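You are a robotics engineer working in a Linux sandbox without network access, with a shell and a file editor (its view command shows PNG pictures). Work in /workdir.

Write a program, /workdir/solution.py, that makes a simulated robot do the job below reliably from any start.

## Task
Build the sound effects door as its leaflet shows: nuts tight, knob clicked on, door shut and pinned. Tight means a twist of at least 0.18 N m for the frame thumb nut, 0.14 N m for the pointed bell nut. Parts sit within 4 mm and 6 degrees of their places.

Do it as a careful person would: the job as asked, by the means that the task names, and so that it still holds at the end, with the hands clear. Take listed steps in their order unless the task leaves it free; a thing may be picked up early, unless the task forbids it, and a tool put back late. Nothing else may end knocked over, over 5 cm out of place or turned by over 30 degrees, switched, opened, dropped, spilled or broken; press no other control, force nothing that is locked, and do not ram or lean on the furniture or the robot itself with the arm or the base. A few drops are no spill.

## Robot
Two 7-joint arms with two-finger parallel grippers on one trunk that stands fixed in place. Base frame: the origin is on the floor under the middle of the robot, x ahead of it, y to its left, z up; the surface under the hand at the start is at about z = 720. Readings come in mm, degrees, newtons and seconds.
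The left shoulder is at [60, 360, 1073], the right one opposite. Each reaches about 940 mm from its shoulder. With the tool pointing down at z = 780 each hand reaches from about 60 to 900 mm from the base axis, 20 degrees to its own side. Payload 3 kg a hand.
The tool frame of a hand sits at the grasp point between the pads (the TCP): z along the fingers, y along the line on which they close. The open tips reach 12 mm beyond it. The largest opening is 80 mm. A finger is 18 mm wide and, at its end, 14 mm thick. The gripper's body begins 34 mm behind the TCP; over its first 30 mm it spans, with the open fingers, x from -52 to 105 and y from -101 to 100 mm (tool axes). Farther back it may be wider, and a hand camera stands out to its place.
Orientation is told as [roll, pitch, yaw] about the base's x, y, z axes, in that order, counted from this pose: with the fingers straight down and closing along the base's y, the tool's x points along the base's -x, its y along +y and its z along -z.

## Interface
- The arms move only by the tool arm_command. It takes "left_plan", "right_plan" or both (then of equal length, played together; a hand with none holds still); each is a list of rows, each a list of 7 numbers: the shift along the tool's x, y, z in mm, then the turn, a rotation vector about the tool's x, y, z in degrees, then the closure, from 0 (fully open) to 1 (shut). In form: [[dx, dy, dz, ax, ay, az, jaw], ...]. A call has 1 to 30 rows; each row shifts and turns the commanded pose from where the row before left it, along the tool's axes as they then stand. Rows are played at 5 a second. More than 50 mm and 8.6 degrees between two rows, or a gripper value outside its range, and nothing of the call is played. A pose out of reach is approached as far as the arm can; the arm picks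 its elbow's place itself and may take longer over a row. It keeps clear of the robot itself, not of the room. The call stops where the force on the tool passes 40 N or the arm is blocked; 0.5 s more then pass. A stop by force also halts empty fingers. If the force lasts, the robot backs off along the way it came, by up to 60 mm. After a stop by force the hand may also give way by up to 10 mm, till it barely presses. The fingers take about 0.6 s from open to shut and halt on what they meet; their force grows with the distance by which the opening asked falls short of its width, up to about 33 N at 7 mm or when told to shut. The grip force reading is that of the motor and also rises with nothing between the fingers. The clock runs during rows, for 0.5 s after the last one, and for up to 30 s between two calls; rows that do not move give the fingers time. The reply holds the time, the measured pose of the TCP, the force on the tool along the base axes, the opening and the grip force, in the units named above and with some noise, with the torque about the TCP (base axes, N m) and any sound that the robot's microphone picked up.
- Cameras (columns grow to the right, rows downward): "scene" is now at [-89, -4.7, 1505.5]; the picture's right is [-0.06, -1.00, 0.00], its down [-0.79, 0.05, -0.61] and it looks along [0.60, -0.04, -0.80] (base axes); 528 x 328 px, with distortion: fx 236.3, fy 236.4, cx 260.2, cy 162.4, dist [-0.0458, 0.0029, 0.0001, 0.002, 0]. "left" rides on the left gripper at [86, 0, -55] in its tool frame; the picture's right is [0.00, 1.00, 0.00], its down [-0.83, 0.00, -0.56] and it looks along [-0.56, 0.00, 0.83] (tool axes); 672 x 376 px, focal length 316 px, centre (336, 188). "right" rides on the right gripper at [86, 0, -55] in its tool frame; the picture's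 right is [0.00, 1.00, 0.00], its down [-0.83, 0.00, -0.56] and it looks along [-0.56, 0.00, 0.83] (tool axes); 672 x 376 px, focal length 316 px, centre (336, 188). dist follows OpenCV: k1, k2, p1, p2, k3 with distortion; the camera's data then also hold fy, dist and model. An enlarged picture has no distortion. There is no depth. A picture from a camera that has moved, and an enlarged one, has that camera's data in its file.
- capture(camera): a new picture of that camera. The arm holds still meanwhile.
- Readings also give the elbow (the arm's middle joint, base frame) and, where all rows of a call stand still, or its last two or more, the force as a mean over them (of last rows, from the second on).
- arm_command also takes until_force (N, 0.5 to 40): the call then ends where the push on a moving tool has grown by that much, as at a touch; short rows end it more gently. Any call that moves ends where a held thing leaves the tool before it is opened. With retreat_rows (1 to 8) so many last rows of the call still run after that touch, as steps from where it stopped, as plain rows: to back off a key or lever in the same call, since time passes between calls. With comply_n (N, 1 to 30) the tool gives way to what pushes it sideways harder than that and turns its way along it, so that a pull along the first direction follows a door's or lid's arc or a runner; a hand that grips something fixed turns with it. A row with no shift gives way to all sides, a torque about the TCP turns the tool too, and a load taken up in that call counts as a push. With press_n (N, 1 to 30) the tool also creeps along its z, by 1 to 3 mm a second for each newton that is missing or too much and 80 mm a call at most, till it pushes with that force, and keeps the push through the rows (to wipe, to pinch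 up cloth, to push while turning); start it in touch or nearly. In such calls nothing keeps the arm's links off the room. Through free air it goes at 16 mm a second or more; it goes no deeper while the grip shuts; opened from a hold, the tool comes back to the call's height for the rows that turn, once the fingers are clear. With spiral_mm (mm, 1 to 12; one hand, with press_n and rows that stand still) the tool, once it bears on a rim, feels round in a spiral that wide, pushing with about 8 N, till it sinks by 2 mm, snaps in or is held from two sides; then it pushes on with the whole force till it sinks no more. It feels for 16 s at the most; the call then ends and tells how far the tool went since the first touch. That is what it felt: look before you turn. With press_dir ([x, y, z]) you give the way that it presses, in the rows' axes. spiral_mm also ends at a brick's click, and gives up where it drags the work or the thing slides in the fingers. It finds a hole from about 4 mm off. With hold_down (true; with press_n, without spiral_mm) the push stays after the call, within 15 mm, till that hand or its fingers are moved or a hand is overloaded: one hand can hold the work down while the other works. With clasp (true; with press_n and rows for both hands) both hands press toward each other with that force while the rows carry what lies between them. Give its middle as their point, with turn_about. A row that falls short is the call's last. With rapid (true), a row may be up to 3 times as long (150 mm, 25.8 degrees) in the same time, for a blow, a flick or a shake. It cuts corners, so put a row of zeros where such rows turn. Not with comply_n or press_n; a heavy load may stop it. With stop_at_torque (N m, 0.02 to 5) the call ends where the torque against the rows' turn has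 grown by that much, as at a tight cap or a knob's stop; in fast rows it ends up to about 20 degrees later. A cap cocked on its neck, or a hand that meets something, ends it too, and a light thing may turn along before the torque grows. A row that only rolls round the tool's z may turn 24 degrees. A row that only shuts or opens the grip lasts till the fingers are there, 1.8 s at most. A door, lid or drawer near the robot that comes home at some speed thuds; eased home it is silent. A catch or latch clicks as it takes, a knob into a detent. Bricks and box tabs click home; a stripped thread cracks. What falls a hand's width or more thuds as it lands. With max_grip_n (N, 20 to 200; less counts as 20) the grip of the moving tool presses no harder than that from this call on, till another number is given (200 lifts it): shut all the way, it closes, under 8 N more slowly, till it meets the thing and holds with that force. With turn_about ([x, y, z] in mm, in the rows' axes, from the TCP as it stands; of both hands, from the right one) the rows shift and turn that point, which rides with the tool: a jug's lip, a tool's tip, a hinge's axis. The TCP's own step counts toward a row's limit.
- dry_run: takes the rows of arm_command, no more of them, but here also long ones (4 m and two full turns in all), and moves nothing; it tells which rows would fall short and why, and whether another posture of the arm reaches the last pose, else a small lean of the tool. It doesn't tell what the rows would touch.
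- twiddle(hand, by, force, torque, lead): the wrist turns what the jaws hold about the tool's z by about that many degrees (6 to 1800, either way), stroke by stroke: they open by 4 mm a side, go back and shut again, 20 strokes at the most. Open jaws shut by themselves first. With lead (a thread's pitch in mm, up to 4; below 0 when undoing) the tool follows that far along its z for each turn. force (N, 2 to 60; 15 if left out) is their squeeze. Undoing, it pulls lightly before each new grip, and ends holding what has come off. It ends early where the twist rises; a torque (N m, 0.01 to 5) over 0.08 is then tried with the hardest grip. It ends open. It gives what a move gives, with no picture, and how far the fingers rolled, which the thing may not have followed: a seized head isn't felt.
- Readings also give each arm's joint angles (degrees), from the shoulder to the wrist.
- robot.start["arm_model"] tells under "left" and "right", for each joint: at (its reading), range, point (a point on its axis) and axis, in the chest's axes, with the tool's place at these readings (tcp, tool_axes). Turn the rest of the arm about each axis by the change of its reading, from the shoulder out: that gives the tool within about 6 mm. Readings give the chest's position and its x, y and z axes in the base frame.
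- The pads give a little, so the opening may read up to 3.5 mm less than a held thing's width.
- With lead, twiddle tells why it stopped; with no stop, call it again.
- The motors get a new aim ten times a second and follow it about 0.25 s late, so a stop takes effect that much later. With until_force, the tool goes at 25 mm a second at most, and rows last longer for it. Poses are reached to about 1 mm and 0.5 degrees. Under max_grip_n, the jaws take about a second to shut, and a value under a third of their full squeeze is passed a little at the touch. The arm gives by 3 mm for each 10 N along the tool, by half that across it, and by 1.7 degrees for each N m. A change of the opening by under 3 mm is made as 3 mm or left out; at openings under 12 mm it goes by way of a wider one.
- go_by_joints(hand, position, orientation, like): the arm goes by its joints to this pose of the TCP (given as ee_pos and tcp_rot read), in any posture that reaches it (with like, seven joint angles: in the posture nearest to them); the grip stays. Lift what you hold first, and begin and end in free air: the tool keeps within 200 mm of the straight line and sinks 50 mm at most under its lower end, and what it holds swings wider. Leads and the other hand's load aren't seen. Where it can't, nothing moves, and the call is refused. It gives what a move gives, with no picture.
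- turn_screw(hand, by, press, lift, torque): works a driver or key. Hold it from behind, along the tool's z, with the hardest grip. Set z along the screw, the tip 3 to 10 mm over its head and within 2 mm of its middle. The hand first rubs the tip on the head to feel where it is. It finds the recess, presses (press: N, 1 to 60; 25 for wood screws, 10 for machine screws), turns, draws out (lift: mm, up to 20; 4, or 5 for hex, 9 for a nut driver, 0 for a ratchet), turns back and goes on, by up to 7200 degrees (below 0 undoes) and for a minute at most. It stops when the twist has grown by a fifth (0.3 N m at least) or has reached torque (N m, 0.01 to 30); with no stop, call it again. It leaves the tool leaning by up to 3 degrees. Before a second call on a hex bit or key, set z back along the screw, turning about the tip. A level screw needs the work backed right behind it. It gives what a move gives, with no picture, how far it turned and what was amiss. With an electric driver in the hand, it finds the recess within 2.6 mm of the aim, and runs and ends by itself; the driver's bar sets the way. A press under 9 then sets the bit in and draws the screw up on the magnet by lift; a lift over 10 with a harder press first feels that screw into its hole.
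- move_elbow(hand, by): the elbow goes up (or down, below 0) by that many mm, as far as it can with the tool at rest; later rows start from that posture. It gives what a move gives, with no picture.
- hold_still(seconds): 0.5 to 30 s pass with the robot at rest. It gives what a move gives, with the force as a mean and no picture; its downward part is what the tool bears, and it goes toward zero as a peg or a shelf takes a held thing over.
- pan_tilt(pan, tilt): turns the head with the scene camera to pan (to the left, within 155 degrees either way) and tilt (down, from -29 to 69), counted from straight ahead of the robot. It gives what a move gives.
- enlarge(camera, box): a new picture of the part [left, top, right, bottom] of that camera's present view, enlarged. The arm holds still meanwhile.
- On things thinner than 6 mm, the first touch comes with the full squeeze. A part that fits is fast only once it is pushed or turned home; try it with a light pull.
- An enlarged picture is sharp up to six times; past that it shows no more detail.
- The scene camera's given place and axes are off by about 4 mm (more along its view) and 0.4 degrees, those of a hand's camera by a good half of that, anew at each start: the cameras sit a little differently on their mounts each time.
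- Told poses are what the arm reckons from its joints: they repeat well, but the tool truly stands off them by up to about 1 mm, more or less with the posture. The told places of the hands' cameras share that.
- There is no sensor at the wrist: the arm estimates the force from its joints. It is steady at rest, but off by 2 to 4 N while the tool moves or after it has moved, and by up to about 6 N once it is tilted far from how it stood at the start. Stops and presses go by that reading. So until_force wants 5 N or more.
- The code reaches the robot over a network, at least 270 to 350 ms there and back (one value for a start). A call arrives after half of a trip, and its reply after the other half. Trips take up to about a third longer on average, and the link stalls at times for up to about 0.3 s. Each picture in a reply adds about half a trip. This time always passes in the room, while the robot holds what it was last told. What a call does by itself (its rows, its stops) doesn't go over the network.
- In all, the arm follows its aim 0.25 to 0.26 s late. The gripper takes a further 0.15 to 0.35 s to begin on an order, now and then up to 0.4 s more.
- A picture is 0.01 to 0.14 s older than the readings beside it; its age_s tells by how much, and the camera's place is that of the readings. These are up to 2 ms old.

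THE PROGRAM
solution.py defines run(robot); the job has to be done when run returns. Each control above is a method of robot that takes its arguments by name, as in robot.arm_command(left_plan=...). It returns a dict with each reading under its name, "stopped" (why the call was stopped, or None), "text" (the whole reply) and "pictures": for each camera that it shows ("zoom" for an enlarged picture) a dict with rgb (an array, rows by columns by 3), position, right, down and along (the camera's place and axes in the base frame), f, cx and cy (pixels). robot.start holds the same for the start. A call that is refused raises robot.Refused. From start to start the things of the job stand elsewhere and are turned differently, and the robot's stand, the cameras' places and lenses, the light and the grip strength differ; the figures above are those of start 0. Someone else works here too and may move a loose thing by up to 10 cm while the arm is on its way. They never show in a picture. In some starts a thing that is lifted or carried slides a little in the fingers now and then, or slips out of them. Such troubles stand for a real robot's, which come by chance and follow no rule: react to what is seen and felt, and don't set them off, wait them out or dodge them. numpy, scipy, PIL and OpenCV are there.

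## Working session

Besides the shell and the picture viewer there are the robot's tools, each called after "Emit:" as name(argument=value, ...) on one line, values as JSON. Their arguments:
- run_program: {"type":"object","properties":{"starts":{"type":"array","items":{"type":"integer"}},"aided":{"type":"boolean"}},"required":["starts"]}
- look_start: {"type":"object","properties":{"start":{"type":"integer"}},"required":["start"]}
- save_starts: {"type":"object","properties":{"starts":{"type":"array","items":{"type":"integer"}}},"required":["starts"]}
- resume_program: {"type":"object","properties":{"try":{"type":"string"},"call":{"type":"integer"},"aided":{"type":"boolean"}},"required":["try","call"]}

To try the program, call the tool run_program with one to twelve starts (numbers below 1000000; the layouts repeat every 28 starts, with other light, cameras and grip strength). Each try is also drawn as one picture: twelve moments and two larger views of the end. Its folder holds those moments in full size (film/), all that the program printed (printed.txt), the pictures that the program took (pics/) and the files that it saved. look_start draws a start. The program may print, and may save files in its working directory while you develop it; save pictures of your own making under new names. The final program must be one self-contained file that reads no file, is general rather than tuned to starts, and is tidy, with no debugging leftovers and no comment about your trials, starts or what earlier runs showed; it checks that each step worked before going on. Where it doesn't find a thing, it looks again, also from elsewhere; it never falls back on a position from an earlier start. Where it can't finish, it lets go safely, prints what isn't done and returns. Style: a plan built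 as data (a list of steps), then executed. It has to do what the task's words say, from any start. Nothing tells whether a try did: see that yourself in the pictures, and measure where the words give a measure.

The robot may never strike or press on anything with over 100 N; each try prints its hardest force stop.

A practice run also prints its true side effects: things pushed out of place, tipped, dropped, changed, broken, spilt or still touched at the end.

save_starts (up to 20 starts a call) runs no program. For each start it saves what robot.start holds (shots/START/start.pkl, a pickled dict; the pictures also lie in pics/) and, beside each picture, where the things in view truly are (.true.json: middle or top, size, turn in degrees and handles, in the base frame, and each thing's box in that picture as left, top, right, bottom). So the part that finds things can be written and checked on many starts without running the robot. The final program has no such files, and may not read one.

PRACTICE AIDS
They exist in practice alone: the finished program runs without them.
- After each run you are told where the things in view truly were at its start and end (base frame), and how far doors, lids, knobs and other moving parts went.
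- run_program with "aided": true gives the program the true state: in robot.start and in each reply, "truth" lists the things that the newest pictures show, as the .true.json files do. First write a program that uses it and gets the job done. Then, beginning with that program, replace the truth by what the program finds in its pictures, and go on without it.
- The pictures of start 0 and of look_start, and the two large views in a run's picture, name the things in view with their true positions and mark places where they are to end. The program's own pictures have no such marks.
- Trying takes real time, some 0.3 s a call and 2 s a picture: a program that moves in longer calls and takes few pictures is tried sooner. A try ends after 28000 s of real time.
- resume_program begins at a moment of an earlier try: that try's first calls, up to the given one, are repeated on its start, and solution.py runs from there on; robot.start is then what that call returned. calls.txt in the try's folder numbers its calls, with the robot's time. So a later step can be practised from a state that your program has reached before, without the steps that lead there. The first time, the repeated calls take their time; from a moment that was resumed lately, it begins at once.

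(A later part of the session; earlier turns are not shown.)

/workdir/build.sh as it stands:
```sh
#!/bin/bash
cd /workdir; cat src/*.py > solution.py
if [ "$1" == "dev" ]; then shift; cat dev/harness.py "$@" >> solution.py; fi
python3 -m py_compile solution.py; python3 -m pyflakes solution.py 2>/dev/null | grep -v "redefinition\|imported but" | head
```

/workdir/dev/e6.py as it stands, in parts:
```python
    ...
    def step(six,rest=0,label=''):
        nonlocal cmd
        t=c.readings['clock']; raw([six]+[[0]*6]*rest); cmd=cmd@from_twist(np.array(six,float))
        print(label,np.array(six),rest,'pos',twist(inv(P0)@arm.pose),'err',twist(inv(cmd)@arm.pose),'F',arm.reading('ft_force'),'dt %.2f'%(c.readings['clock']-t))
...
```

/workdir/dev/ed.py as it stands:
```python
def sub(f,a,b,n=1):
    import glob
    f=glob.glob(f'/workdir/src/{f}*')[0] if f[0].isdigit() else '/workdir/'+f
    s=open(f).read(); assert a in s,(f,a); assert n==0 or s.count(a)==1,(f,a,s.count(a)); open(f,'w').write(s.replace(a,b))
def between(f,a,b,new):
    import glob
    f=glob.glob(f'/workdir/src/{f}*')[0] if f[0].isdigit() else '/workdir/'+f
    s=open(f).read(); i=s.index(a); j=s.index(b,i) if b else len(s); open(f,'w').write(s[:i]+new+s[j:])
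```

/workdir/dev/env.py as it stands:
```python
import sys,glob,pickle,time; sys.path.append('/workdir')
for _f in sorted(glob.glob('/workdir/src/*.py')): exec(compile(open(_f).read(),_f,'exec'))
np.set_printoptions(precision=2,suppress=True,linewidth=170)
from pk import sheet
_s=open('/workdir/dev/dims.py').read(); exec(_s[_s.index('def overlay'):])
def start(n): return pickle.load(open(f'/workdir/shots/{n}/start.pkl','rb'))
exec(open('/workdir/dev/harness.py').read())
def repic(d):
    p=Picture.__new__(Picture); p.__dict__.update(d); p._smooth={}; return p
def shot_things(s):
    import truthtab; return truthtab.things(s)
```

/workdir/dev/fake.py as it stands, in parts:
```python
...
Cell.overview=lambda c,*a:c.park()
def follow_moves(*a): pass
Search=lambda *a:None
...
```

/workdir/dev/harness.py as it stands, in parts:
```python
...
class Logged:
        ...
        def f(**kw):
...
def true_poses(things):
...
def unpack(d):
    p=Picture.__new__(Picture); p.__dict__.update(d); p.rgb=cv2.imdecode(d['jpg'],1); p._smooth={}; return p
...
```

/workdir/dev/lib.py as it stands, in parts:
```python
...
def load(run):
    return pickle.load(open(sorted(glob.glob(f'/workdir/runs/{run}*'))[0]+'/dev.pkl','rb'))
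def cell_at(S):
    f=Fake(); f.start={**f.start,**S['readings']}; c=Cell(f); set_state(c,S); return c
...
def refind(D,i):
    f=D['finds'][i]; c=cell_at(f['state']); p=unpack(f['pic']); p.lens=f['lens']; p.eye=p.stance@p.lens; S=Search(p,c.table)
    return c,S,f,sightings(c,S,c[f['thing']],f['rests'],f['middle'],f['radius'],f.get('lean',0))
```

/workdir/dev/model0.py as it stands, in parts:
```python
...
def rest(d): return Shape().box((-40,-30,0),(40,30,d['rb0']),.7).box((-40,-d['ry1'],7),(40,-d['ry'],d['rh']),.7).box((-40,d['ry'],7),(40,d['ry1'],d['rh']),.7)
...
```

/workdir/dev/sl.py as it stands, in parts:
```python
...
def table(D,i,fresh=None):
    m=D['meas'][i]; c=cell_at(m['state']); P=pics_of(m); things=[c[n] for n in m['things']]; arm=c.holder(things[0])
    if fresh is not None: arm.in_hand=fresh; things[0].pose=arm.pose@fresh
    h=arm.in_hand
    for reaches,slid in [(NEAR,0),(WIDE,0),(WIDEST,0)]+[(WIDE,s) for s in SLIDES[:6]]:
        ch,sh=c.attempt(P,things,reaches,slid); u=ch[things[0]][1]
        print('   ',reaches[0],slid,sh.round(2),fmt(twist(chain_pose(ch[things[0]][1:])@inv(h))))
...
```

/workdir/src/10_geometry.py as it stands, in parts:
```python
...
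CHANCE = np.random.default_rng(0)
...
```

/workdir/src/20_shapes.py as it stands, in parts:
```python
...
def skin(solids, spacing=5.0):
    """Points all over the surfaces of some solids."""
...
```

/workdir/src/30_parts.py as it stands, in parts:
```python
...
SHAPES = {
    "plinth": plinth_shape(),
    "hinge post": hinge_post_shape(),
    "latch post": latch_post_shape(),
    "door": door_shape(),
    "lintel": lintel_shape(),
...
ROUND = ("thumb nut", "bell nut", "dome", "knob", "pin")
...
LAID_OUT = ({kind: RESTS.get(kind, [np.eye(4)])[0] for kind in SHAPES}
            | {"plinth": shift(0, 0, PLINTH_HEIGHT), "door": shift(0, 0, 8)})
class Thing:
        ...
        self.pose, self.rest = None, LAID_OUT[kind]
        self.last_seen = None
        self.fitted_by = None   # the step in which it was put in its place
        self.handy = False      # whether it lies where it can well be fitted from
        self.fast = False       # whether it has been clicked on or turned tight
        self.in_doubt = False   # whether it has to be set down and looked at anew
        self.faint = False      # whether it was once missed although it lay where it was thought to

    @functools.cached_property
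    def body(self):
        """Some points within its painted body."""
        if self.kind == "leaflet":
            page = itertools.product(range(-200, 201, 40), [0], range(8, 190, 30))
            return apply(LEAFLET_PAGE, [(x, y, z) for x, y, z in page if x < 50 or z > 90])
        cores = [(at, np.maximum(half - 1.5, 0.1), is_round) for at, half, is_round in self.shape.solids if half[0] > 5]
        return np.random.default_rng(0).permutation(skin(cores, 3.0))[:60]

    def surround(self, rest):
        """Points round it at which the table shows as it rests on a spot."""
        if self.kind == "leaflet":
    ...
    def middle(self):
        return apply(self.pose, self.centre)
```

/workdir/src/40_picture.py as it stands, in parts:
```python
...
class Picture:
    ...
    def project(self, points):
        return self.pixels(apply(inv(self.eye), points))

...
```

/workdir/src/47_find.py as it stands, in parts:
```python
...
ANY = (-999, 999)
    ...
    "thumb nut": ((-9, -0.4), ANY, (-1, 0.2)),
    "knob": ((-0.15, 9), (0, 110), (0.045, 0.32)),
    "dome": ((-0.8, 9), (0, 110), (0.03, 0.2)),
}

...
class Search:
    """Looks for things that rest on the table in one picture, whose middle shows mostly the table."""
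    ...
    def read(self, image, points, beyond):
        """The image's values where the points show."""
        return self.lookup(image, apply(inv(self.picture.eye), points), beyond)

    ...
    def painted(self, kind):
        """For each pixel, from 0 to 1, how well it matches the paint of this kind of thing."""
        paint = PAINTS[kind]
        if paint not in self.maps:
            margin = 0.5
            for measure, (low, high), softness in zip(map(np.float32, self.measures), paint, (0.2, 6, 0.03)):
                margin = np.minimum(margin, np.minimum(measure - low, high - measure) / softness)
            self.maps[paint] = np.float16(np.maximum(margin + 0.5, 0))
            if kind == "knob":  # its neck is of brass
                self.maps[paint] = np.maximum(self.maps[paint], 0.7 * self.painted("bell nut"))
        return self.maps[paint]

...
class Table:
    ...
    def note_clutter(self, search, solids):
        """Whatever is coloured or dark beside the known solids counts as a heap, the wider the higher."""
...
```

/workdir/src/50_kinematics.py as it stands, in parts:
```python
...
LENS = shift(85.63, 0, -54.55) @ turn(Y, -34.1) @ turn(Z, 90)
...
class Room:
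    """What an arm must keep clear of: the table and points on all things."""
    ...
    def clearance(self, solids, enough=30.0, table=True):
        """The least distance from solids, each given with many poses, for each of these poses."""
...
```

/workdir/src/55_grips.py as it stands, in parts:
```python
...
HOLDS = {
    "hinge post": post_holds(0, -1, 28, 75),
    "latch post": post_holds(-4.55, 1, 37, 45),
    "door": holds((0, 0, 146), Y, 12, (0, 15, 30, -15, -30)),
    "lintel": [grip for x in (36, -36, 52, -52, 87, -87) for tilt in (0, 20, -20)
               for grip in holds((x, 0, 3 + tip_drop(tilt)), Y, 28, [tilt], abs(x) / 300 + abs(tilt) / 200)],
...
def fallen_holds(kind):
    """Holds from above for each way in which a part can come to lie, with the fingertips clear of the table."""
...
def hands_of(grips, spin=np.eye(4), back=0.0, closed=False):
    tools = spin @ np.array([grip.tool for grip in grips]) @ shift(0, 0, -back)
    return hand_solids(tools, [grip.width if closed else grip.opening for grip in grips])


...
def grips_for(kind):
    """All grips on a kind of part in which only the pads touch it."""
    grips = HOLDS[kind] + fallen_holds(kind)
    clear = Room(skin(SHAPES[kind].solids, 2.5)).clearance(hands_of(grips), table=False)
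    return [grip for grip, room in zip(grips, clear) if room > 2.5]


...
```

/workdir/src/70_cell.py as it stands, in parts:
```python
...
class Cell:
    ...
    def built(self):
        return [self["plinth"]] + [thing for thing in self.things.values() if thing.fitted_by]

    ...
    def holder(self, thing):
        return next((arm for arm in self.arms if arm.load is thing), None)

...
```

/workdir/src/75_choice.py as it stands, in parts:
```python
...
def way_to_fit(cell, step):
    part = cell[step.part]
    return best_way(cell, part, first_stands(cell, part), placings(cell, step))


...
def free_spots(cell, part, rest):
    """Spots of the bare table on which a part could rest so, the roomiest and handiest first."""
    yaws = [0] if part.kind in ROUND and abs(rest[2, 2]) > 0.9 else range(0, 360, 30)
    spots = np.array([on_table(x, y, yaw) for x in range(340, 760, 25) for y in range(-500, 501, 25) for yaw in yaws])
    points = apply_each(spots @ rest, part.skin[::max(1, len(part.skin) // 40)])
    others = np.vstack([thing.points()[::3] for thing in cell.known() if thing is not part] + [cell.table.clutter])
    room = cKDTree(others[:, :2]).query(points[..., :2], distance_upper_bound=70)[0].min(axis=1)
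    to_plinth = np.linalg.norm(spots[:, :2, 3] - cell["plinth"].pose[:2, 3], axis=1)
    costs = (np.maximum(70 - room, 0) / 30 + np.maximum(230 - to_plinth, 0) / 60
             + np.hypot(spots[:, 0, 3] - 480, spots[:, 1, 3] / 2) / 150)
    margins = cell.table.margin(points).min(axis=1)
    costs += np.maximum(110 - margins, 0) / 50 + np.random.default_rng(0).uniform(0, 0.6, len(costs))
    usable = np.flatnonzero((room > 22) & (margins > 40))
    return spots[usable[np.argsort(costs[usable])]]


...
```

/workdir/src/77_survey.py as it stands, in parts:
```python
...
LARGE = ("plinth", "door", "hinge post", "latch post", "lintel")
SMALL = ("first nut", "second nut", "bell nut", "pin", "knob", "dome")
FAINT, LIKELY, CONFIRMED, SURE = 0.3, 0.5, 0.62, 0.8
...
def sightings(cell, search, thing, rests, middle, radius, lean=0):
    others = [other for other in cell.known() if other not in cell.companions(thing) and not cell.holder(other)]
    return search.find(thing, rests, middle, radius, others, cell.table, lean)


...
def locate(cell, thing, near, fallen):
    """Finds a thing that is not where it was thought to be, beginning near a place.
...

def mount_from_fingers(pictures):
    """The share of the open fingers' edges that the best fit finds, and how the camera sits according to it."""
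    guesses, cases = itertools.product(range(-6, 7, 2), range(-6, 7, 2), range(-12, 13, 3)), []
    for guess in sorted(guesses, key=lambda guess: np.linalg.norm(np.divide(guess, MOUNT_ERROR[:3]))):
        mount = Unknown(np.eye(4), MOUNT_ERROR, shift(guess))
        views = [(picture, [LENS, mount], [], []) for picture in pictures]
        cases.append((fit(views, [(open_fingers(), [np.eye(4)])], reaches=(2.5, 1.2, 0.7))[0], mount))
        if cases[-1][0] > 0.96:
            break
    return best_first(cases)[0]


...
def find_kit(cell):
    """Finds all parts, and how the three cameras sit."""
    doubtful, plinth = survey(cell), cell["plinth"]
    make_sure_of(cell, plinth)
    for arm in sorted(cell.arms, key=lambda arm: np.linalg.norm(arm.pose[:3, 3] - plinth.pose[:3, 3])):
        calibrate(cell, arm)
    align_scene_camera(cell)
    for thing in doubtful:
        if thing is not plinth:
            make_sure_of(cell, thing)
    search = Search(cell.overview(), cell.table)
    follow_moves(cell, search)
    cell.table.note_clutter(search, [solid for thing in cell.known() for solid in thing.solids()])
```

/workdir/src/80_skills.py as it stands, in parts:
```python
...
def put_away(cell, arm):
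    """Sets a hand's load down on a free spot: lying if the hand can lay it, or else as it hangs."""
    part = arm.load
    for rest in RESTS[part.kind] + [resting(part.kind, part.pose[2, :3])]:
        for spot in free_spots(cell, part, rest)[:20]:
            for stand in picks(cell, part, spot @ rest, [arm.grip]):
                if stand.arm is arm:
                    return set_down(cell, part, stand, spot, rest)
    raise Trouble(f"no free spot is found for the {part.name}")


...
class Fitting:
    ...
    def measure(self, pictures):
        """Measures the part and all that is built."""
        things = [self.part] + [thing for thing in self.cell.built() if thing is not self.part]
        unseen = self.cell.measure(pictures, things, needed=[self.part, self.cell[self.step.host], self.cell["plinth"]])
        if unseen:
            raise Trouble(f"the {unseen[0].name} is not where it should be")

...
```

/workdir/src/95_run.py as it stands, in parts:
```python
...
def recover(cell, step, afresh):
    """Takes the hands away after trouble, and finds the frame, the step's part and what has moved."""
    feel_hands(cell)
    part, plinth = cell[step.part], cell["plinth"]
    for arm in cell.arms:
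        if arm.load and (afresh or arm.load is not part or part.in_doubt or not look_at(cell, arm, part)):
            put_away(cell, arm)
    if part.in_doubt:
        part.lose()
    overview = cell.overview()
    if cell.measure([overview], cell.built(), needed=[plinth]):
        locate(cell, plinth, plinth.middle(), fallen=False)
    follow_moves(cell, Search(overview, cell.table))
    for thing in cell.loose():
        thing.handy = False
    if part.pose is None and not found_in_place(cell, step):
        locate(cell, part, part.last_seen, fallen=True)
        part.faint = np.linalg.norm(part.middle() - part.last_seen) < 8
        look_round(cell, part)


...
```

```bash
cd /workdir && sed -n '1,21p;34,55p' runs/035_start148/log.txt | cut -c1-130; cat dev/vf.py; python3 dev/vf.py 035_start148 12 44
```

```text
  [12] f0 scene plinth 0.97/0.80 [593.7 -341.9 740.8] [591.0, -337.0, 740.0] yaw -175.0 tilt 0
  [12] f1 scene door 0.87/0.00 [425.1 -468.9 805.6] [421.0, -457.0, 806.0] yaw -177.0 tilt 90
  [12] f2 scene hinge post 0.97/0.59 [748.2 -282.8 737.0] [749.0, -287.0, 741.0] yaw -178.0 tilt 90
  [12] f3 scene latch post 0.94/0.61 [345.7 -259.7 735.0] [347.0, -262.0, 745.0] yaw 177.0 tilt 90
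  [12] f4 scene lintel 0.99/0.46 [436.0 -227.8 732.7] [436.0, -226.0, 746.0] yaw -94.0 tilt 0
  [12] f5 scene leaflet 0.71/0.61 [626.4 -665.9 847.2] [629.0, -644.0, 853.0] yaw -176.0 tilt 0
  [12] f6 scene pin block 0.99/0.00 [689.7 -477.7 735.0] [690.0, -475.0, 735.0] yaw -180.0 tilt 0
  [12] f7 scene first nut 0.96/0.71 [543.3 -490.6 727.6] [826.0, -156.0, 727.0] yaw 148.0 tilt 0 [544.0, -488.0, 727.0] yaw 51.0 t
  [12] f8 scene second nut 0.71/0.52 [826.2 -158.8 728.0] [826.0, -156.0, 727.0] yaw 148.0 tilt 0 [544.0, -488.0, 727.0] yaw 51.0 
  [12] f9 scene bell nut 1.00/0.74 [600.6 -160.6 731.5] [600.0, -159.0, 731.0] yaw -99.0 tilt 0
  [12] f10 scene pin 0.90/0.00 [893.2 -483.4 727.1] [887.0, -480.0, 727.0] yaw 86.0 tilt 90
  [12] f11 scene knob 0.64/0.57 [767.9 -463.8 737.4] [525.0, -228.0, 733.0] yaw 78.0 tilt 0
  [12] f12 scene dome 0.26/0.15 [772.5 -550.5 729.3] [783.0, -458.0, 729.0] yaw 151.0 tilt 0
  [14] f13 right plinth 0.94/0.61 [589.0 -336.8 740.0] [591.0, -337.0, 740.0] yaw -175.0 tilt 0
  [40] f14 scene plinth 0.97/0.81 [591.3 -339.5 740.8] [591.0, -337.0, 740.0] yaw -175.0 tilt 0
  [42] f15 right first nut 0.93/0.00 [543.8 -487.7 727.7] [826.0, -156.0, 727.0] yaw 148.0 tilt 0 [544.0, -488.0, 727.0] yaw 51.0 
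  [44] f16 right second nut 0.98/0.00 [826.5 -155.7 727.8] [826.0, -156.0, 727.0] yaw 148.0 tilt 0 [544.0, -488.0, 727.0] yaw 51.0
  [46] f17 right bell nut 0.94/0.00 [600.2 -157.7 731.0] [600.0, -159.0, 731.0] yaw -99.0 tilt 0
  [48] f18 right pin 0.92/0.61 [893.8 -479.8 726.5] [887.0, -480.0, 727.0] yaw 86.0 tilt 90
  [50] f19 right knob 0.69/0.53 [781.5 -452.8 737.4] [525.0, -228.0, 733.0] yaw 78.0 tilt 0
  [54] f20 right knob 0.57/0.52 [785.6 -461.6 737.5] [525.0, -228.0, 733.0] yaw 78.0 tilt 0
  [116] f32 scene plinth 0.94/0.77 [591.2 -337.7 740.9] [591.0, -337.0, 740.0] yaw -175.0 tilt 0
  [116] f33 scene door 0.87/0.00 [424.6 -467.8 805.8] [421.0, -457.0, 806.0] yaw -177.0 tilt 90
  [116] f34 scene hinge post 0.96/0.59 [748.0 -282.5 737.0] [749.0, -287.0, 741.0] yaw -178.0 tilt 90
  [116] f35 scene latch post 0.93/0.58 [345.7 -259.7 734.9] [347.0, -262.0, 745.0] yaw 177.0 tilt 90
  [116] f36 scene lintel 0.99/0.43 [435.9 -228.0 732.7] [436.0, -226.0, 746.0] yaw -94.0 tilt 0
  [116] f37 scene leaflet 0.76/0.60 [627.1 -665.3 844.7] [629.0, -644.0, 853.0] yaw -176.0 tilt 0
  [116] f38 scene pin block 0.99/0.00 [689.8 -478.0 735.0] [690.0, -475.0, 735.0] yaw -180.0 tilt 0
  [116] f39 scene first nut 0.98/0.71 [542.9 -490.7 728.0] [826.0, -156.0, 727.0] yaw 148.0 tilt 0 [544.0, -488.0, 727.0] yaw 51.0
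  [116] f40 scene second nut 0.71/0.57 [826.0 -159.0 728.0] [826.0, -156.0, 727.0] yaw 148.0 tilt 0 [544.0, -488.0, 727.0] yaw 51.
  [116] f41 scene bell nut 1.00/0.65 [600.5 -160.9 731.5] [600.0, -159.0, 731.0] yaw -99.0 tilt 0
  [116] f42 scene pin 0.85/0.00 [893.2 -483.3 726.7] [887.0, -480.0, 727.0] yaw 86.0 tilt 90
  [116] f43 scene knob 0.85/0.56 [525.5 -230.0 737.6] [525.0, -228.0, 733.0] yaw 78.0 tilt 0
  [116] f44 scene dome 0.93/0.13 [782.2 -460.7 729.5] [783.0, -458.0, 729.0] yaw 151.0 tilt 0
  [118] f45 right plinth 0.99/0.72 [591.2 -335.9 741.1] [591.0, -337.0, 740.0] yaw -175.0 tilt 0
  [147] f46 scene plinth 0.96/0.80 [591.2 -339.8 740.8] [591.0, -337.0, 740.0] yaw -175.0 tilt 0
  [149] f47 right first nut 0.97/0.00 [543.7 -487.7 727.7] [826.0, -156.0, 727.0] yaw 148.0 tilt 0 [544.0, -488.0, 727.0] yaw 51.0
  [151] f48 right second nut 0.98/0.00 [826.1 -155.3 727.6] [826.0, -156.0, 727.0] yaw 148.0 tilt 0 [544.0, -488.0, 727.0] yaw 51.
  [153] f49 right bell nut 0.96/0.00 [600.1 -157.9 731.4] [600.0, -159.0, 731.0] yaw -99.0 tilt 0
  [155] f50 right pin 0.90/0.60 [893.8 -479.4 726.6] [887.0, -480.0, 727.0] yaw 86.0 tilt 90
  [157] f51 right knob 0.70/0.00 [525.6 -227.6 737.7] [525.0, -228.0, 733.0] yaw 78.0 tilt 0
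  [161] f52 left knob 0.96/0.00 [525.5 -227.9 737.8] [525.0, -228.0, 733.0] yaw 78.0 tilt 0
  [165] f53 right dome 0.85/0.00 [782.9 -457.9 729.8] [783.0, -458.0, 729.0] yaw 151.0 tilt 0
exec(open('/workdir/dev/lib.py').read())
if __name__=='__main__':
    D=load(sys.argv[1]); I={}
    for i in map(int,sys.argv[2:]):
        c,S,f,r=refind(D,i); p=S.picture; im=p.rgb.copy(); t=c[f['thing']]; print(i,[(round(s,2),P is not None and P[:3,3].round()) for s,P,_ in r[:3]])
        t.pose=r[0][1]; draw(im,p,c,[t.name],(0,255,0)); pm=np.uint8(np.dstack([S.painted(t.kind),S.painted('table')*.5,S.painted(t.kind)])*255)
        if p.camera=='scene':
            u,v=np.clip(p.project(t.pose[:3,3] if t.pose is not None else f['middle']).astype(int),(336,188),(1164,712)); im,pm=(a[v-188:v+188,u-336:u+336] for a in(im,pm))
        I[f'f{i} {t.name}']=dict(rgb=np.ascontiguousarray(im)); I[f'f{i} paint']=dict(rgb=np.ascontiguousarray(pm))
    sheet(I,list(I),'v/a.png',2,True,.8)
12 [(np.float64(0.25), array([ 704., -557.,  720.])), (np.float64(0.23), array([ 773., -551.,  720.])), (np.float64(0.14), array([ 531., -233.,  720.]))]
44 [(np.float64(0.89), array([ 782., -461.,  720.])), (np.float64(0.89), array([ 782., -461.,  720.])), (np.float64(0.89), array([ 782., -461.,  720.]))]
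```

View /workdir/v/a.png

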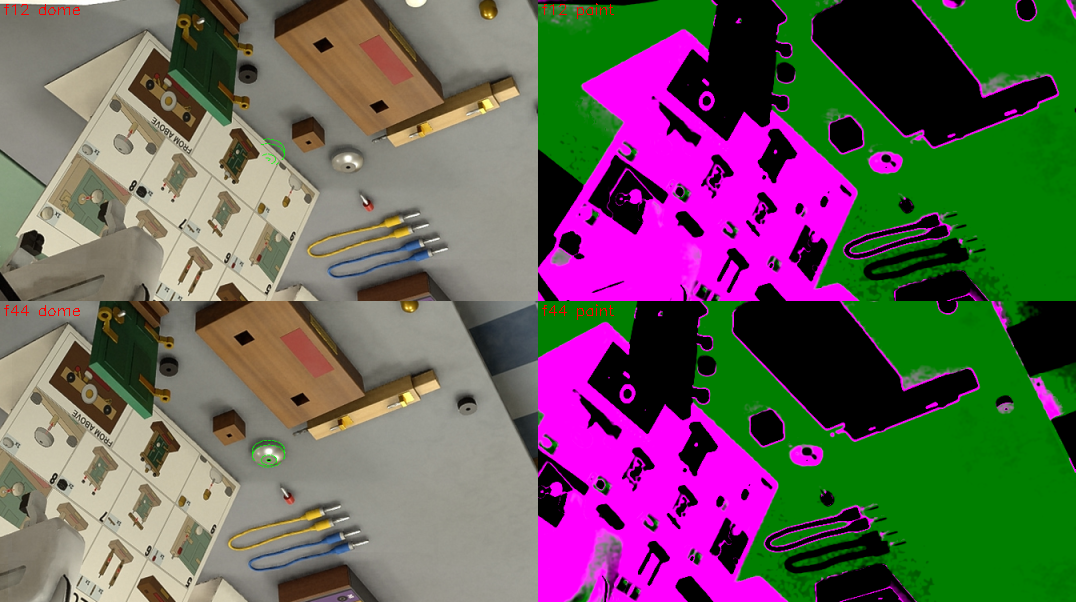

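```bash
cd /workdir && cat > /tmp/t.py <<'E'
exec(open('/workdir/dev/lib.py').read())
import os
runs=[d for d in sorted(glob.glob('/workdir/runs/03[2-5]*/dev.pkl'))][int(sys.argv[1])::2]
for d in runs:
    D=pickle.load(open(d,'rb')); F=D['finds']
    if len(F)<13 or F[11]['thing']!='knob' or not F[11]['truth']: continue
    T=true_poses(F[11]['truth']); f=F[11]; c=cell_at(f['state']); p=unpack(f['pic']); p.lens=f['lens']; p.eye=p.stance@p.lens; S=Search(p); out=[]
    for n in('knob','dome'):
        r=sightings(c,S,c[n],f['rests'] if n=='knob' else [LAID_OUT['dome']],f['middle'],480)
        def at(m): return max([s for s,P,_ in r if P is not None and m in T and np.linalg.norm(P[:2,3]-T[m][:2,3])<(22 if m!=n else 12)],default=0)
        out.append(f"{n}: best {r[0][0]:.2f} own {at(n):.2f} other {at('dome' if n=='knob' else 'knob'):.2f}")
    print(d.split('/')[-2],' | '.join(out),flush=True)
E
(OMP_NUM_THREADS=1 timeout 560 python3 /tmp/t.py 0 > /tmp/o0 2>&1 & OMP_NUM_THREADS=1 timeout 560 python3 /tmp/t.py 1 > /tmp/o1 2>&1; wait; sort /tmp/o0 /tmp/o1)
```

```text
032_start62 knob: best 0.96 own 0.96 other 0.00 | dome: best 0.83 own 0.83 other 0.22
032_start64 knob: best 0.96 own 0.96 other 0.55 | dome: best 0.90 own 0.90 other 0.19
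033_start84 knob: best 1.00 own 1.00 other 0.00 | dome: best 0.90 own 0.90 other 0.33
033_start86 knob: best 0.95 own 0.95 other 0.00 | dome: best 0.94 own 0.94 other 0.30
033_start87 knob: best 0.94 own 0.94 other 0.00 | dome: best 0.84 own 0.84 other 0.24
033_start88 knob: best 1.00 own 1.00 other 0.00 | dome: best 0.83 own 0.83 other 0.33
033_start89 knob: best 0.59 own 0.00 other 0.00 | dome: best 0.81 own 0.81 other 0.00
033_start91 knob: best 0.92 own 0.92 other 0.50 | dome: best 0.88 own 0.88 other 0.16
033_start93 knob: best 0.94 own 0.94 other 0.00 | dome: best 0.90 own 0.90 other 0.14
033_start94 knob: best 0.98 own 0.98 other 0.00 | dome: best 0.86 own 0.86 other 0.20
033_start95 knob: best 0.95 own 0.95 other 0.60 | dome: best 0.91 own 0.91 other 0.30
033_start97 knob: best 0.98 own 0.98 other 0.00 | dome: best 0.85 own 0.85 other 0.29
034_start117 knob: best 0.94 own 0.94 other 0.56 | dome: best 0.92 own 0.92 other 0.12
034_start121 knob: best 0.94 own 0.94 other 0.00 | dome: best 0.91 own 0.91 other 0.22
034_start123 knob: best 0.93 own 0.93 other 0.58 | dome: best 0.93 own 0.93 other 0.29
034_start57 knob: best 0.97 own 0.97 other 0.00 | dome: best 0.88 own 0.88 other 0.33
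034_start68 knob: best 0.48 own 0.00 other 0.00 | dome: best 0.92 own 0.92 other 0.00
034_start70 knob: best 0.49 own 0.00 other 0.00 | dome: best 0.95 own 0.95 other 0.00
034_start73 knob: best 0.96 own 0.96 other 0.00 | dome: best 0.90 own 0.90 other 0.20
034_start74 knob: best 1.00 own 1.00 other 0.62 | dome: best 0.95 own 0.95 other 0.52
034_start76 knob: best 0.54 own 0.00 other 0.00 | dome: best 0.84 own 0.84 other 0.00
034_start78 knob: best 0.53 own 0.00 other 0.00 | dome: best 0.88 own 0.88 other 0.00
034_start79 knob: best 1.00 own 1.00 other 0.00 | dome: best 0.92 own 0.92 other 0.23
034_start80 knob: best 1.00 own 1.00 other 0.00 | dome: best 0.81 own 0.81 other 0.25
035_start140 knob: best 1.00 own 1.00 other 0.00 | dome: best 0.92 own 0.92 other 0.30
035_start141 knob: best 1.00 own 1.00 other 0.00 | dome: best 0.91 own 0.91 other 0.28
035_start142 knob: best 0.98 own 0.98 other 0.00 | dome: best 0.87 own 0.87 other 0.32
035_start143 knob: best 0.52 own 0.00 other 0.00 | dome: best 0.82 own 0.82 other 0.00
035_start144 knob: best 0.54 own 0.00 other 0.00 | dome: best 0.71 own 0.71 other 0.00
035_start145 knob: best 0.92 own 0.92 other 0.00 | dome: best 0.86 own 0.86 other 0.21
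035_start146 knob: best 0.91 own 0.00 other 0.00 | dome: best 0.83 own 0.00 other 0.17
035_start147 knob: best 0.94 own 0.94 other 0.00 | dome: best 0.91 own 0.91 other 0.15
035_start148 knob: best 0.67 own 0.00 other 0.67 | dome: best 0.91 own 0.91 other 0.00
035_start149 knob: best 0.95 own 0.95 other 0.00 | dome: best 0.88 own 0.88 other 0.21
035_start150 knob: best 1.00 own 1.00 other 0.00 | dome: best 0.78 own 0.78 other 0.21
035_start151 knob: best 0.58 own 0.00 other 0.58 | dome: best 0.90 own 0.90 other 0.00
```

```bash
cd /workdir && cat > /tmp/t.py <<'E'
exec(open('/workdir/dev/lib.py').read())
rows=[]
for run in '033_start89 034_start68 034_start70 034_start76 034_start78 035_start143 035_start144 035_start148 035_start151 035_start140'.split():
    D=load(run); F=D['finds']
    T=true_poses(F[11]['truth']); f=F[11]; c=cell_at(f['state']); p=unpack(f['pic']); p.lens=f['lens']; p.eye=p.stance@p.lens; S=Search(p)
    P=T['knob']; u,v=p.project(P[:3,3]+13*Z).astype(int); k=c['knob']
    pm=np.uint8(np.dstack([S.painted('knob'),S.painted('table')*.5,S.painted('knob')])*255)
    r=sightings(c,S,k,f['rests'],P[:3,3],30)
    print(run,P[:2,3],'local',round(r[0][0],2),'logged',round(f['found'][0][0],2),[float(m[v,u]) for m in S.measures],p.rgb[v,u])
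    rows.append(np.vstack([cv2.resize(a[v-32:v+32,u-32:u+32],(128,128),interpolation=cv2.INTER_CUBIC) for a in(p.rgb,pm)]))
cv2.imwrite('v/a.png',np.hstack(rows)[...,::-1])
E
OMP_NUM_THREADS=1 timeout 560 python3 /tmp/t.py
```

```text
033_start89 [389. 197.] local 0.62 logged 0.63 [0.56005859375, 102.3125, 0.051177978515625] [231 221 197]
034_start68 [627. 155.] local 0.84 logged 0.56 [0.59130859375, 126.4375, 0.08465576171875] [254 253 219]
034_start70 [502. 242.] local 0.61 logged 0.48 [0.65185546875, -118.3125, 0.022216796875] [227 215 205]
034_start76 [641. 201.] local 0.58 logged 0.49 [0.60009765625, -132.875, 0.033203125] [253 253 237]
034_start78 [438. 126.] local 0.47 logged 0.52 [0.59423828125, -158.0, 0.0572509765625] [233 231 221]
035_start143 [452. 196.] local 0.76 logged 0.52 [0.27392578125, 69.5625, 0.0858154296875] [170 161 141]
035_start144 [658. 318.] local 0.58 logged 0.54 [0.5146484375, 102.625, 0.059478759765625] [254 245 218]
035_start148 [ 525. -228.] local 0.61 logged 0.64 [0.58642578125, 22.734375, 0.00666046142578125] [233 233 217]
035_start151 [705. 465.] local 0.62 logged 0.59 [0.6328125, 132.875, 0.07476806640625] [254 253 227]
035_start140 [ 715. -123.] local 1.0 logged 1.0 [0.59326171875, 60.40625, 0.08465576171875] [210 191 164]
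```

View /workdir/v/a.png

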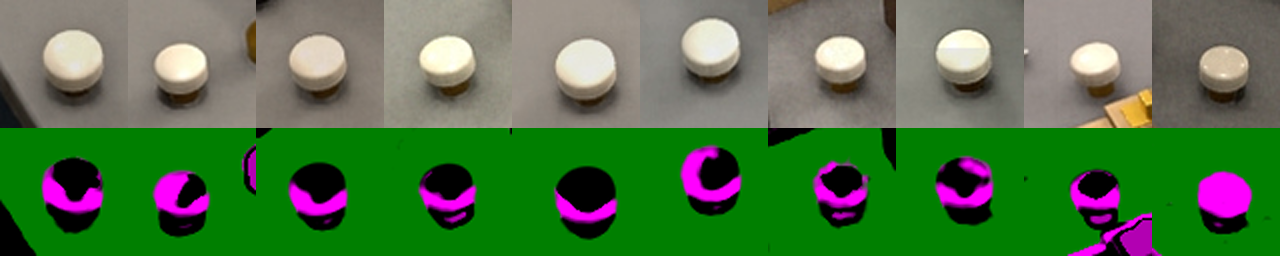

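```bash
cd /workdir && cat dev/ed.py && python3 - <<'E'
exec(open('/workdir/dev/ed.py').read())
sub('47','''    "knob": ((-0.15, 9), (0, 110), (0.045, 0.32)),
''','''    "knob": ((-0.15, 9), (0, 110), (0.045, 0.32)),
    "glare": ((0.4, 9), ANY, (-1, 0.15)),
''')
sub('47','''            if kind == "knob":  # its neck is of brass
                self.maps[paint] = np.maximum(self.maps[paint], 0.7 * self.painted("bell nut"))
''','''            if kind == "knob":  # its neck is of brass, and its top may be too bright to have a colour
                self.maps[paint] = np.max([self.maps[paint], 0.7 * self.painted("bell nut"), self.painted("glare")], 0)
''')
sub('77','"pin", "knob", "dome")','"pin", "dome", "knob")')
E
cat > /tmp/t.py <<'E'
exec(open('/workdir/dev/lib.py').read())
runs=[d for d in sorted(glob.glob('/workdir/runs/03[2-5]*/dev.pkl'))][int(sys.argv[1])::2]
for d in runs:
    D=pickle.load(open(d,'rb')); F=D['finds']
    if len(F)<13 or F[11]['thing']!='knob' or not F[11]['truth']: continue
    T=true_poses(F[11]['truth']); f=F[11]; c=cell_at(f['state']); p=unpack(f['pic']); p.lens=f['lens']; p.eye=p.stance@p.lens; S=Search(p); out=[]
    for n in('dome','knob'):
        r=sightings(c,S,c[n],[LAID_OUT[n]],f['middle'],480); c[n].pose=r[0][1]
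        own=lambda P:n in T and np.linalg.norm(P[:2,3]-T[n][:2,3])<14
        out.append(f"{n} {max([s for s,P,_ in r[:-1] if P is not None and own(P)],default=0):.2f}/{max([s for s,P,_ in r[:-1] if P is not None and not own(P)],default=0):.2f}")
    hv=[]
    for i,g in enumerate(F[:60]):
        if g['thing']=='knob' and g['pic']['camera']!='scene' and g['truth'] and not g['lean']:
            hv.append(f"{g['found'][0][0]:.2f}>{refind(D,i)[3][0][0]:.2f}")
    print(d.split('/')[-2],' | '.join(out),*hv[:4],flush=True)
E
(OMP_NUM_THREADS=1 timeout 560 python3 /tmp/t.py 0 > /tmp/o0 2>&1 & OMP_NUM_THREADS=1 timeout 560 python3 /tmp/t.py 1 > /tmp/o1 2>&1; wait; sort /tmp/o0 /tmp/o1)
```

```text
def sub(f,a,b,n=1):
    import glob
    f=glob.glob(f'/workdir/src/{f}*')[0] if f[0].isdigit() else '/workdir/'+f
    s=open(f).read(); assert a in s,(f,a); assert n==0 or s.count(a)==1,(f,a,s.count(a)); open(f,'w').write(s.replace(a,b))
def between(f,a,b,new):
    import glob
    f=glob.glob(f'/workdir/src/{f}*')[0] if f[0].isdigit() else '/workdir/'+f
    s=open(f).read(); i=s.index(a); j=s.index(b,i) if b else len(s); open(f,'w').write(s[:i]+new+s[j:])
032_start62 dome 0.83/0.42 | knob 0.96/0.61 1.00>1.00
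032_start64 dome 0.90/0.19 | knob 0.96/0.51 1.00>1.00
033_start84 dome 0.90/0.42 | knob 1.00/0.54 1.00>1.00
033_start86 dome 0.94/0.37 | knob 0.95/0.60 1.00>1.00
033_start87 dome 0.84/0.51 | knob 0.94/0.49 0.99>1.00
033_start88 dome 0.83/0.33 | knob 1.00/0.54 0.97>0.97
033_start89 dome 0.81/0.27 | knob 0.92/0.59 0.00>0.00 0.99>0.99
033_start91 dome 0.88/0.37 | knob 0.92/0.55 0.99>0.99
033_start93 dome 0.90/0.39 | knob 0.96/0.52 0.99>0.99
033_start94 dome 0.86/0.33 | knob 0.98/0.55 1.00>1.00
033_start95 dome 0.91/0.32 | knob 0.95/0.58 1.00>1.00
033_start97 dome 0.85/0.47 | knob 0.98/0.55 1.00>1.00
034_start117 dome 0.92/0.38 | knob 0.94/0.52 1.00>1.00
034_start121 dome 0.91/0.39 | knob 0.94/0.58 1.00>1.00
034_start123 dome 0.93/0.29 | knob 0.93/0.45 1.00>1.00
034_start57 dome 0.88/0.33 | knob 0.97/0.49 0.92>0.90
034_start68 dome 0.92/0.50 | knob 0.94/0.48 0.99>0.99
034_start70 dome 0.95/0.37 | knob 0.92/0.49 0.00>0.00 1.00>1.00
034_start73 dome 0.90/0.38 | knob 0.96/0.62 1.00>1.00
034_start74 dome 0.95/0.52 | knob 1.00/0.49 1.00>1.00
034_start76 dome 0.84/0.42 | knob 0.95/0.54 0.65>0.67 0.00>0.00 0.42>0.46 0.42>0.50
034_start78 dome 0.88/0.38 | knob 0.92/0.46 0.51>0.56 0.41>0.43 0.52>0.92 0.00>0.00
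034_start79 dome 0.92/0.37 | knob 1.00/0.51 1.00>1.00
034_start80 dome 0.81/0.25 | knob 1.00/0.40 1.00>1.00
035_start140 dome 0.92/0.35 | knob 1.00/0.62 1.00>1.00
035_start141 dome 0.91/0.36 | knob 1.00/0.47 0.98>0.97
035_start142 dome 0.87/0.46 | knob 0.98/0.52 1.00>1.00
035_start143 dome 0.82/0.34 | knob 0.92/0.52 0.00>0.00 0.00>0.00 0.99>0.97
035_start144 dome 0.71/0.52 | knob 0.93/0.54 0.00>0.00 0.00>0.00 0.98>0.98
035_start145 dome 0.86/0.33 | knob 0.92/0.55 1.00>1.00
035_start146 dome 0.00/0.83 | knob 0.91/0.52 0.98>0.98
035_start147 dome 0.91/0.29 | knob 0.94/0.56 0.97>0.99
035_start148 dome 0.91/0.00 | knob 0.94/0.51 0.69>0.64 0.57>0.58 0.70>1.00 0.96>0.94
035_start149 dome 0.88/0.38 | knob 0.95/0.54 1.00>1.00
035_start150 dome 0.78/0.34 | knob 1.00/0.56 1.00>1.00
035_start151 dome 0.90/0.32 | knob 0.98/0.44 0.44>0.56 0.58>0.59 0.55>0.54 0.36>0.36
```

```bash
cd /workdir && python3 - <<'E'
exec(open('/workdir/dev/ed.py').read())
between('55','''    """All grips on a kind of part in which only the pads touch it."""''','''

@functools.cache
def partners''','''    """All grips on a kind of part in which only the pads touch it; those that bring it up to the camera cost more."""
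    grips, room = HOLDS[kind] + fallen_holds(kind), Room(skin(SHAPES[kind].solids, 2.5))
    for grip in grips:
        grip.cost += 2 * (room.tree.query((grip.tool @ LENS)[:3, 3])[0] < 25)
    return [grip for grip, clear in zip(grips, room.clearance(hands_of(grips), table=False)) if clear > 2.5]
''')
sub('80','''        for spot in free_spots(cell, part, rest)[:20]:
            for stand in''','''        spots = free_spots(cell, part, rest)
        for spot in [*spots[:12], *CHANCE.permutation(spots[12:])[:40]]:
            for stand in''')
sub('75','''range(340, 760, 25) for y in range(-500, 501, 25)''','''range(340, 810, 25) for y in range(-550, 551, 25)''')
sub('75','''(room > 22) & (margins > 40)''','''(room > (22 if part.kind in ROUND else 14)) & (margins > 40)''')
sub('77','''def mount_from_fingers(''','''def look_again(cell):
    """Lets the head find the frame and the loose things that have moved, and returns its search."""
    overview, plinth = cell.overview(), cell["plinth"]
    if cell.measure([overview], cell.built(), needed=[plinth]):
        locate(cell, plinth, plinth.middle(), fallen=False)
        overview = cell.overview()
    search = Search(overview, cell.table)
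    follow_moves(cell, search)
    return search


def mount_from_fingers(''')
sub('77','''    search = Search(cell.overview(), cell.table)
    follow_moves(cell, search)
    cell.table.note_clutter(search, [solid''','''    cell.table.note_clutter(look_again(cell), [solid''')
sub('95','''    overview = cell.overview()
    if cell.measure([overview], cell.built(), needed=[plinth]):
        locate(cell, plinth, plinth.middle(), fallen=False)
    follow_moves(cell, Search(overview, cell.table))
''','''    look_again(cell)
''')
sub('95','''    part, plinth = cell[step.part], cell["plinth"]
    for arm''','''    part = cell[step.part]
    for arm''')
E
./build.sh; cat > /tmp/t.py <<'E'
exec(open('/workdir/dev/lib.py').read())
D=load('035_start151')
c=cell_at(D['states']['recover 180']); part=c['hinge post']; arm=c.holder(part)
def set_down(cell,part,stand,spot,rest): print('ok',spot[:3,3],rest[2,:3],stand.cost)
t=time.process_time(); put_away(c,arm); print(time.process_time()-t)
E
OMP_NUM_THREADS=1 python3 /tmp/t.py; grep -l "105@150" runs/03[3-5]*/log.txt
```

```text
ok [765. 325. 720.] [ 0. -1.  0.] 1.8062466651575089
1.433398388
runs/033_start86/log.txt
runs/033_start95/log.txt
runs/034_start123/log.txt
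runs/034_start68/log.txt
runs/035_start142/log.txt
runs/035_start151/log.txt
```

```bash
cd /workdir && sed -i 's/^def follow_moves(\*a): pass/def look_again(c): c.park()/' dev/fake.py && (OMP_NUM_THREADS=1 timeout 570 python3 dev/fake.py 2 11 8 > /tmp/f1.txt 2>&1 & OMP_NUM_THREADS=1 timeout 570 python3 dev/fake.py 12 22 > /tmp/f0.txt 2>&1; wait; cat /tmp/f0.txt /tmp/f1.txt)
```

```text
12 hinge l105@-18>r105@150>l90@75 2.9 | latch l90@-17>r45@153 1.4 405s
22 MOVE pin r90 0.6 | MOVE dome l35 1.3 | MOVE bell  l14 0.5 87s
2 hinge l90@75>r105@150>l90@75 2.7 97s
11 MOVE secon l0 0.3 | hinge l90@-17>r105@150>l90@75 2.8 65s
8 MOVE pin r115 1.3 | MOVE secon r25 0.7 | hinge r135@-19>l90@75>r45@153 3.7 112s
```

```bash
cd /workdir && awk '/== fit bell nut/,0' runs/035_start143/log.txt | cut -c1-210 | grep -v twiddle; echo; awk '/== fit bell nut/,0' runs/035_start147/log.txt | cut -c1-210 | grep -v twiddle
```

```text
== fit bell nut call 523 t=1578 cpu=264 mem=253
  fetch bell nut l0 0.8
  [529] m54 l2 bell nut 0.93 [-0.1 0.3 0.3 -0.0 0.0 -1.2] 
  [535] m55 l2 bell nut* 0.89 [0.0 -0.0 -0.1 -0.3 1.0 0.0] 
  [536] arm_command left F=[0.9, 0.4, 0.8] z=826.2 w=0.0 stopped=stopped in row 4 (left hand): the held thing left the tool; the commanded pose is now the measured one
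[536] Trouble with the step 'tighten the bell nut': the left arm was stopped: stopped in row 4 (left hand): the held thing left the tool; the commanded pose is now the measured one.
== recover 536 call 536 t=1605 cpu=266 mem=253
  [548] m56 s1 plinth 0.98 | door 0.84 [-0.4 0.6 -1.6 -0.4 0.5 -0.8] 
  [558] f51 scene bell nut 1.00/0.90 [601.3 264.2 729.7] [600.0, 263.0, 731.0] yaw 107.0 tilt 90
  [561] f52 left bell nut 0.93/0.72 [601.5 263.4 728.7] [600.0, 263.0, 731.0] yaw 107.0 tilt 90
  [564] f53 left bell nut 0.93/0.93 [600.8 263.6 732.2] [600.0, 263.0, 731.0] yaw 107.0 tilt 90
  [565] x1 EXAMINE bell nut 0.88 rest [600.5 264.1 730.9] up [ 1.  0. -0.] | rival 0.58 rest [600.2 264.4 731.2] up [ 0.84 -0.   -0.55] | true [600.0, 263.0, 731.0] yaw 107.0 tilt 90 8s
[572] Trouble with the step 'tighten the bell nut': no way was found to fit the bell nut.
== recover 572 call 572 t=1682 cpu=284 mem=293
  [582] m57 s1 plinth 0.98 
  [592] f55 scene bell nut 0.84/0.82 [557.5 217.9 731.0] [557.0, 218.0, 731.0] yaw 134.0 tilt 89
  [595] f56 left bell nut 0.93/0.77 [556.7 218.6 729.8] [557.0, 218.0, 731.0] yaw 134.0 tilt 89
  [599] f57 left bell nut 0.89/0.81 [557.1 218.0 731.5] [557.0, 218.0, 731.0] yaw 134.0 tilt 89
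  [600] x2 EXAMINE bell nut 0.88 rest [557.1 218.5 730.9] up [1. 0. 0.] | rival 0.61 rest [555.6 223.6 730.7] up [ 0.84  0.   -0.55] | true [557.0, 218.0, 731.0] yaw 134.0 tilt 89 6s
  fetch bell nut l90>r45 3.1
  [605] m58 l2 bell nut 0.80 
  [611] m59 l2 bell nut* 0.94 
  [614] m60 l2 bell nut* 0.97 
  [618] m61 r2 bell nut* 0.98 
  [626] m62 r2 bell nut* 0.96 [1.1 0.1 -1.8 0.2 -0.2 0.2] 
  [629] m63 r2 bell nut* 0.98 
  [631] arm_command right F=[-1.5, 0.5, 2.8] z=737.0 w=20.9 stopped=stopped in row 6 (right hand): the force on the tool changed by as much as was asked; the commanded pose now l
  [635] m64 r2 bell nut 0.92 [-0.0 1.1 0.2 -0.0 0.0 0.0] 
  fetch bell nut l0 0.8
  [640] m65 l2 bell nut 0.91 [0.4 0.4 -0.1 0.0 0.0 4.5] 
  [646] m66 l2 bell nut* 0.88 [0.2 0.0 0.5 0.5 1.2 0.0] 
  [652] m67 l4 bell nut* 0.90 
  [658] m68 l4 bell nut* 0.92 
  [660] arm_command left F=[1.8, 1.1, 0.2] z=988.3 w=21.1 stopped=stopped in row 7 (left hand): the force on the tool changed by as much as was asked; the commanded pose now li
  height 6.4
  [677] m69 l3 bell nut 0.88 [0.1 -0.2 -0.3 -1.7 1.0 0.2] | latch post 0.20 
  seat error [-0.1 -0.1 -1.0 -1.0 0.6 -30.0] [619.0, 154.0, 978.0] yaw -54.0 tilt 0
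[678] The door is built, shut and pinned.
== end call 678 t=2129 cpu=372 mem=293

== fit bell nut call 473 t=1442 cpu=265 mem=233
  fetch bell nut r0 2.0
  [478] m56 r2 bell nut 0.96 
  [484] m57 r2 bell nut* 0.91 [-0.0 0.0 0.2 0.3 1.5 -0.0] 
  [485] arm_command right F=[2.4, -0.3, -1.1] z=1025.6 w=0.0 stopped=stopped in row 16 (right hand): the held thing left the tool; the commanded pose is now the measured one heard: thud
[485] Trouble with the step 'tighten the bell nut': the right arm was stopped: stopped in row 16 (right hand): the held thing left the tool; the commanded pose is now the measured one.
== recover 485 call 485 t=1473 cpu=267 mem=233
  [497] m58 s1 plinth 0.98 
  [497] f32 scene pin block 0.26/0.21 [853.4 -67.7 735.7] [788.0, 46.0, 735.0] yaw -135.0 tilt 0
  [501] m59 l2 bell nut 0.44 | hinge post 0.65 | door 0.65 | knob 0.62 UNSEEN
  [501] m60 l2 bell nut 0.37 | hinge post 0.64 | door 0.66 | knob 0.65 UNSEEN
  [501] m61 l2 bell nut 0.31 | hinge post 0.65 | knob 0.68 UNSEEN
  [512] f33 scene bell nut 1.00/0.91 [656.7 22.9 730.8] [664.0, 22.0, 731.0] yaw -38.0 tilt 0
  [515] f34 right bell nut 0.92/0.78 [665.3 23.6 729.9] [664.0, 22.0, 731.0] yaw -38.0 tilt 0
  [520] f35 left bell nut 0.93/0.93 [661.5 23.7 727.3] [664.0, 22.0, 731.0] yaw -38.0 tilt 0
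  [521] x0 EXAMINE bell nut 0.92 rest [664.8 22.9 731.5] up [-0. -0.  1.] | rival 0.67 rest [660.5 21.6 729.6] up [ 0.84 -0.   -0.55] | true [664.0, 22.0, 731.0] yaw -38.0 tilt 0 7s
  fetch bell nut r35 1.2
  [528] m62 r2 bell nut 0.84 
  [534] m63 r2 bell nut* 0.83 [1.1 -0.1 -1.0 -0.1 2.9 -0.1] 
  [537] m64 r2 bell nut* 0.89 
  [539] arm_command right F=[3.2, 0.3, 1.1] z=738.2 w=20.9 stopped=stopped in row 6 (right hand): the force on the tool changed by as much as was asked; the commanded pose now l
  [543] m65 r2 bell nut 0.90 
  fetch bell nut l0 0.8
  [548] m66 l2 bell nut 0.93 
[553] Trouble with the step 'tighten the bell nut': the left hand has not got the bell nut.
== recover 553 call 553 t=1651 cpu=310 mem=273
  [564] m67 s1 plinth 0.99 
  [564] f36 scene bell nut 0.97/0.00 [563.9 -72.3 731.4] [563.0, -72.0, 731.0] yaw -46.0 tilt 0
  [564] f37 scene pin block 0.29/0.21 [853.0 -67.6 735.7] [788.0, 46.0, 735.0] yaw -135.0 tilt 0
  fetch bell nut r0 1.0
  [567] m68 r2 bell nut 0.96 [0.0 -1.4 0.0 -0.0 0.0 0.0] 
  [573] m69 r2 bell nut* 0.90 
  [579] m70 r4 bell nut* 0.91 [-0.2 -0.1 2.6 -0.3 0.5 0.0] 
  [585] m71 r4 bell nut* 0.90 
  [587] arm_command right F=[2.3, -1.6, 1.7] z=989.6 w=20.7 stopped=stopped in row 6 (right hand): the force on the tool changed by as much as was asked; the commanded pose now l
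  height 6.2
  [608] m72 r3 bell nut 0.88 [-0.2 0.2 0.1 1.4 1.2 -0.1] | pin 0.10 [-0.3 1.6 1.0 2.0 0.1 -0.0] 
  seat error [-0.5 0.7 -0.1 0.8 0.3 -30.0] [622.0, 96.0, 978.0] yaw -88.0 tilt 0
[610] The door is built, shut and pinned.
== end call 610 t=2052 cpu=324 mem=283
```

```bash
cd /workdir && cp -r src src_bak_j && ./build.sh dev && awk 'length>120{print FILENAME": "FNR}' src/*
```

```text
(no output)
```

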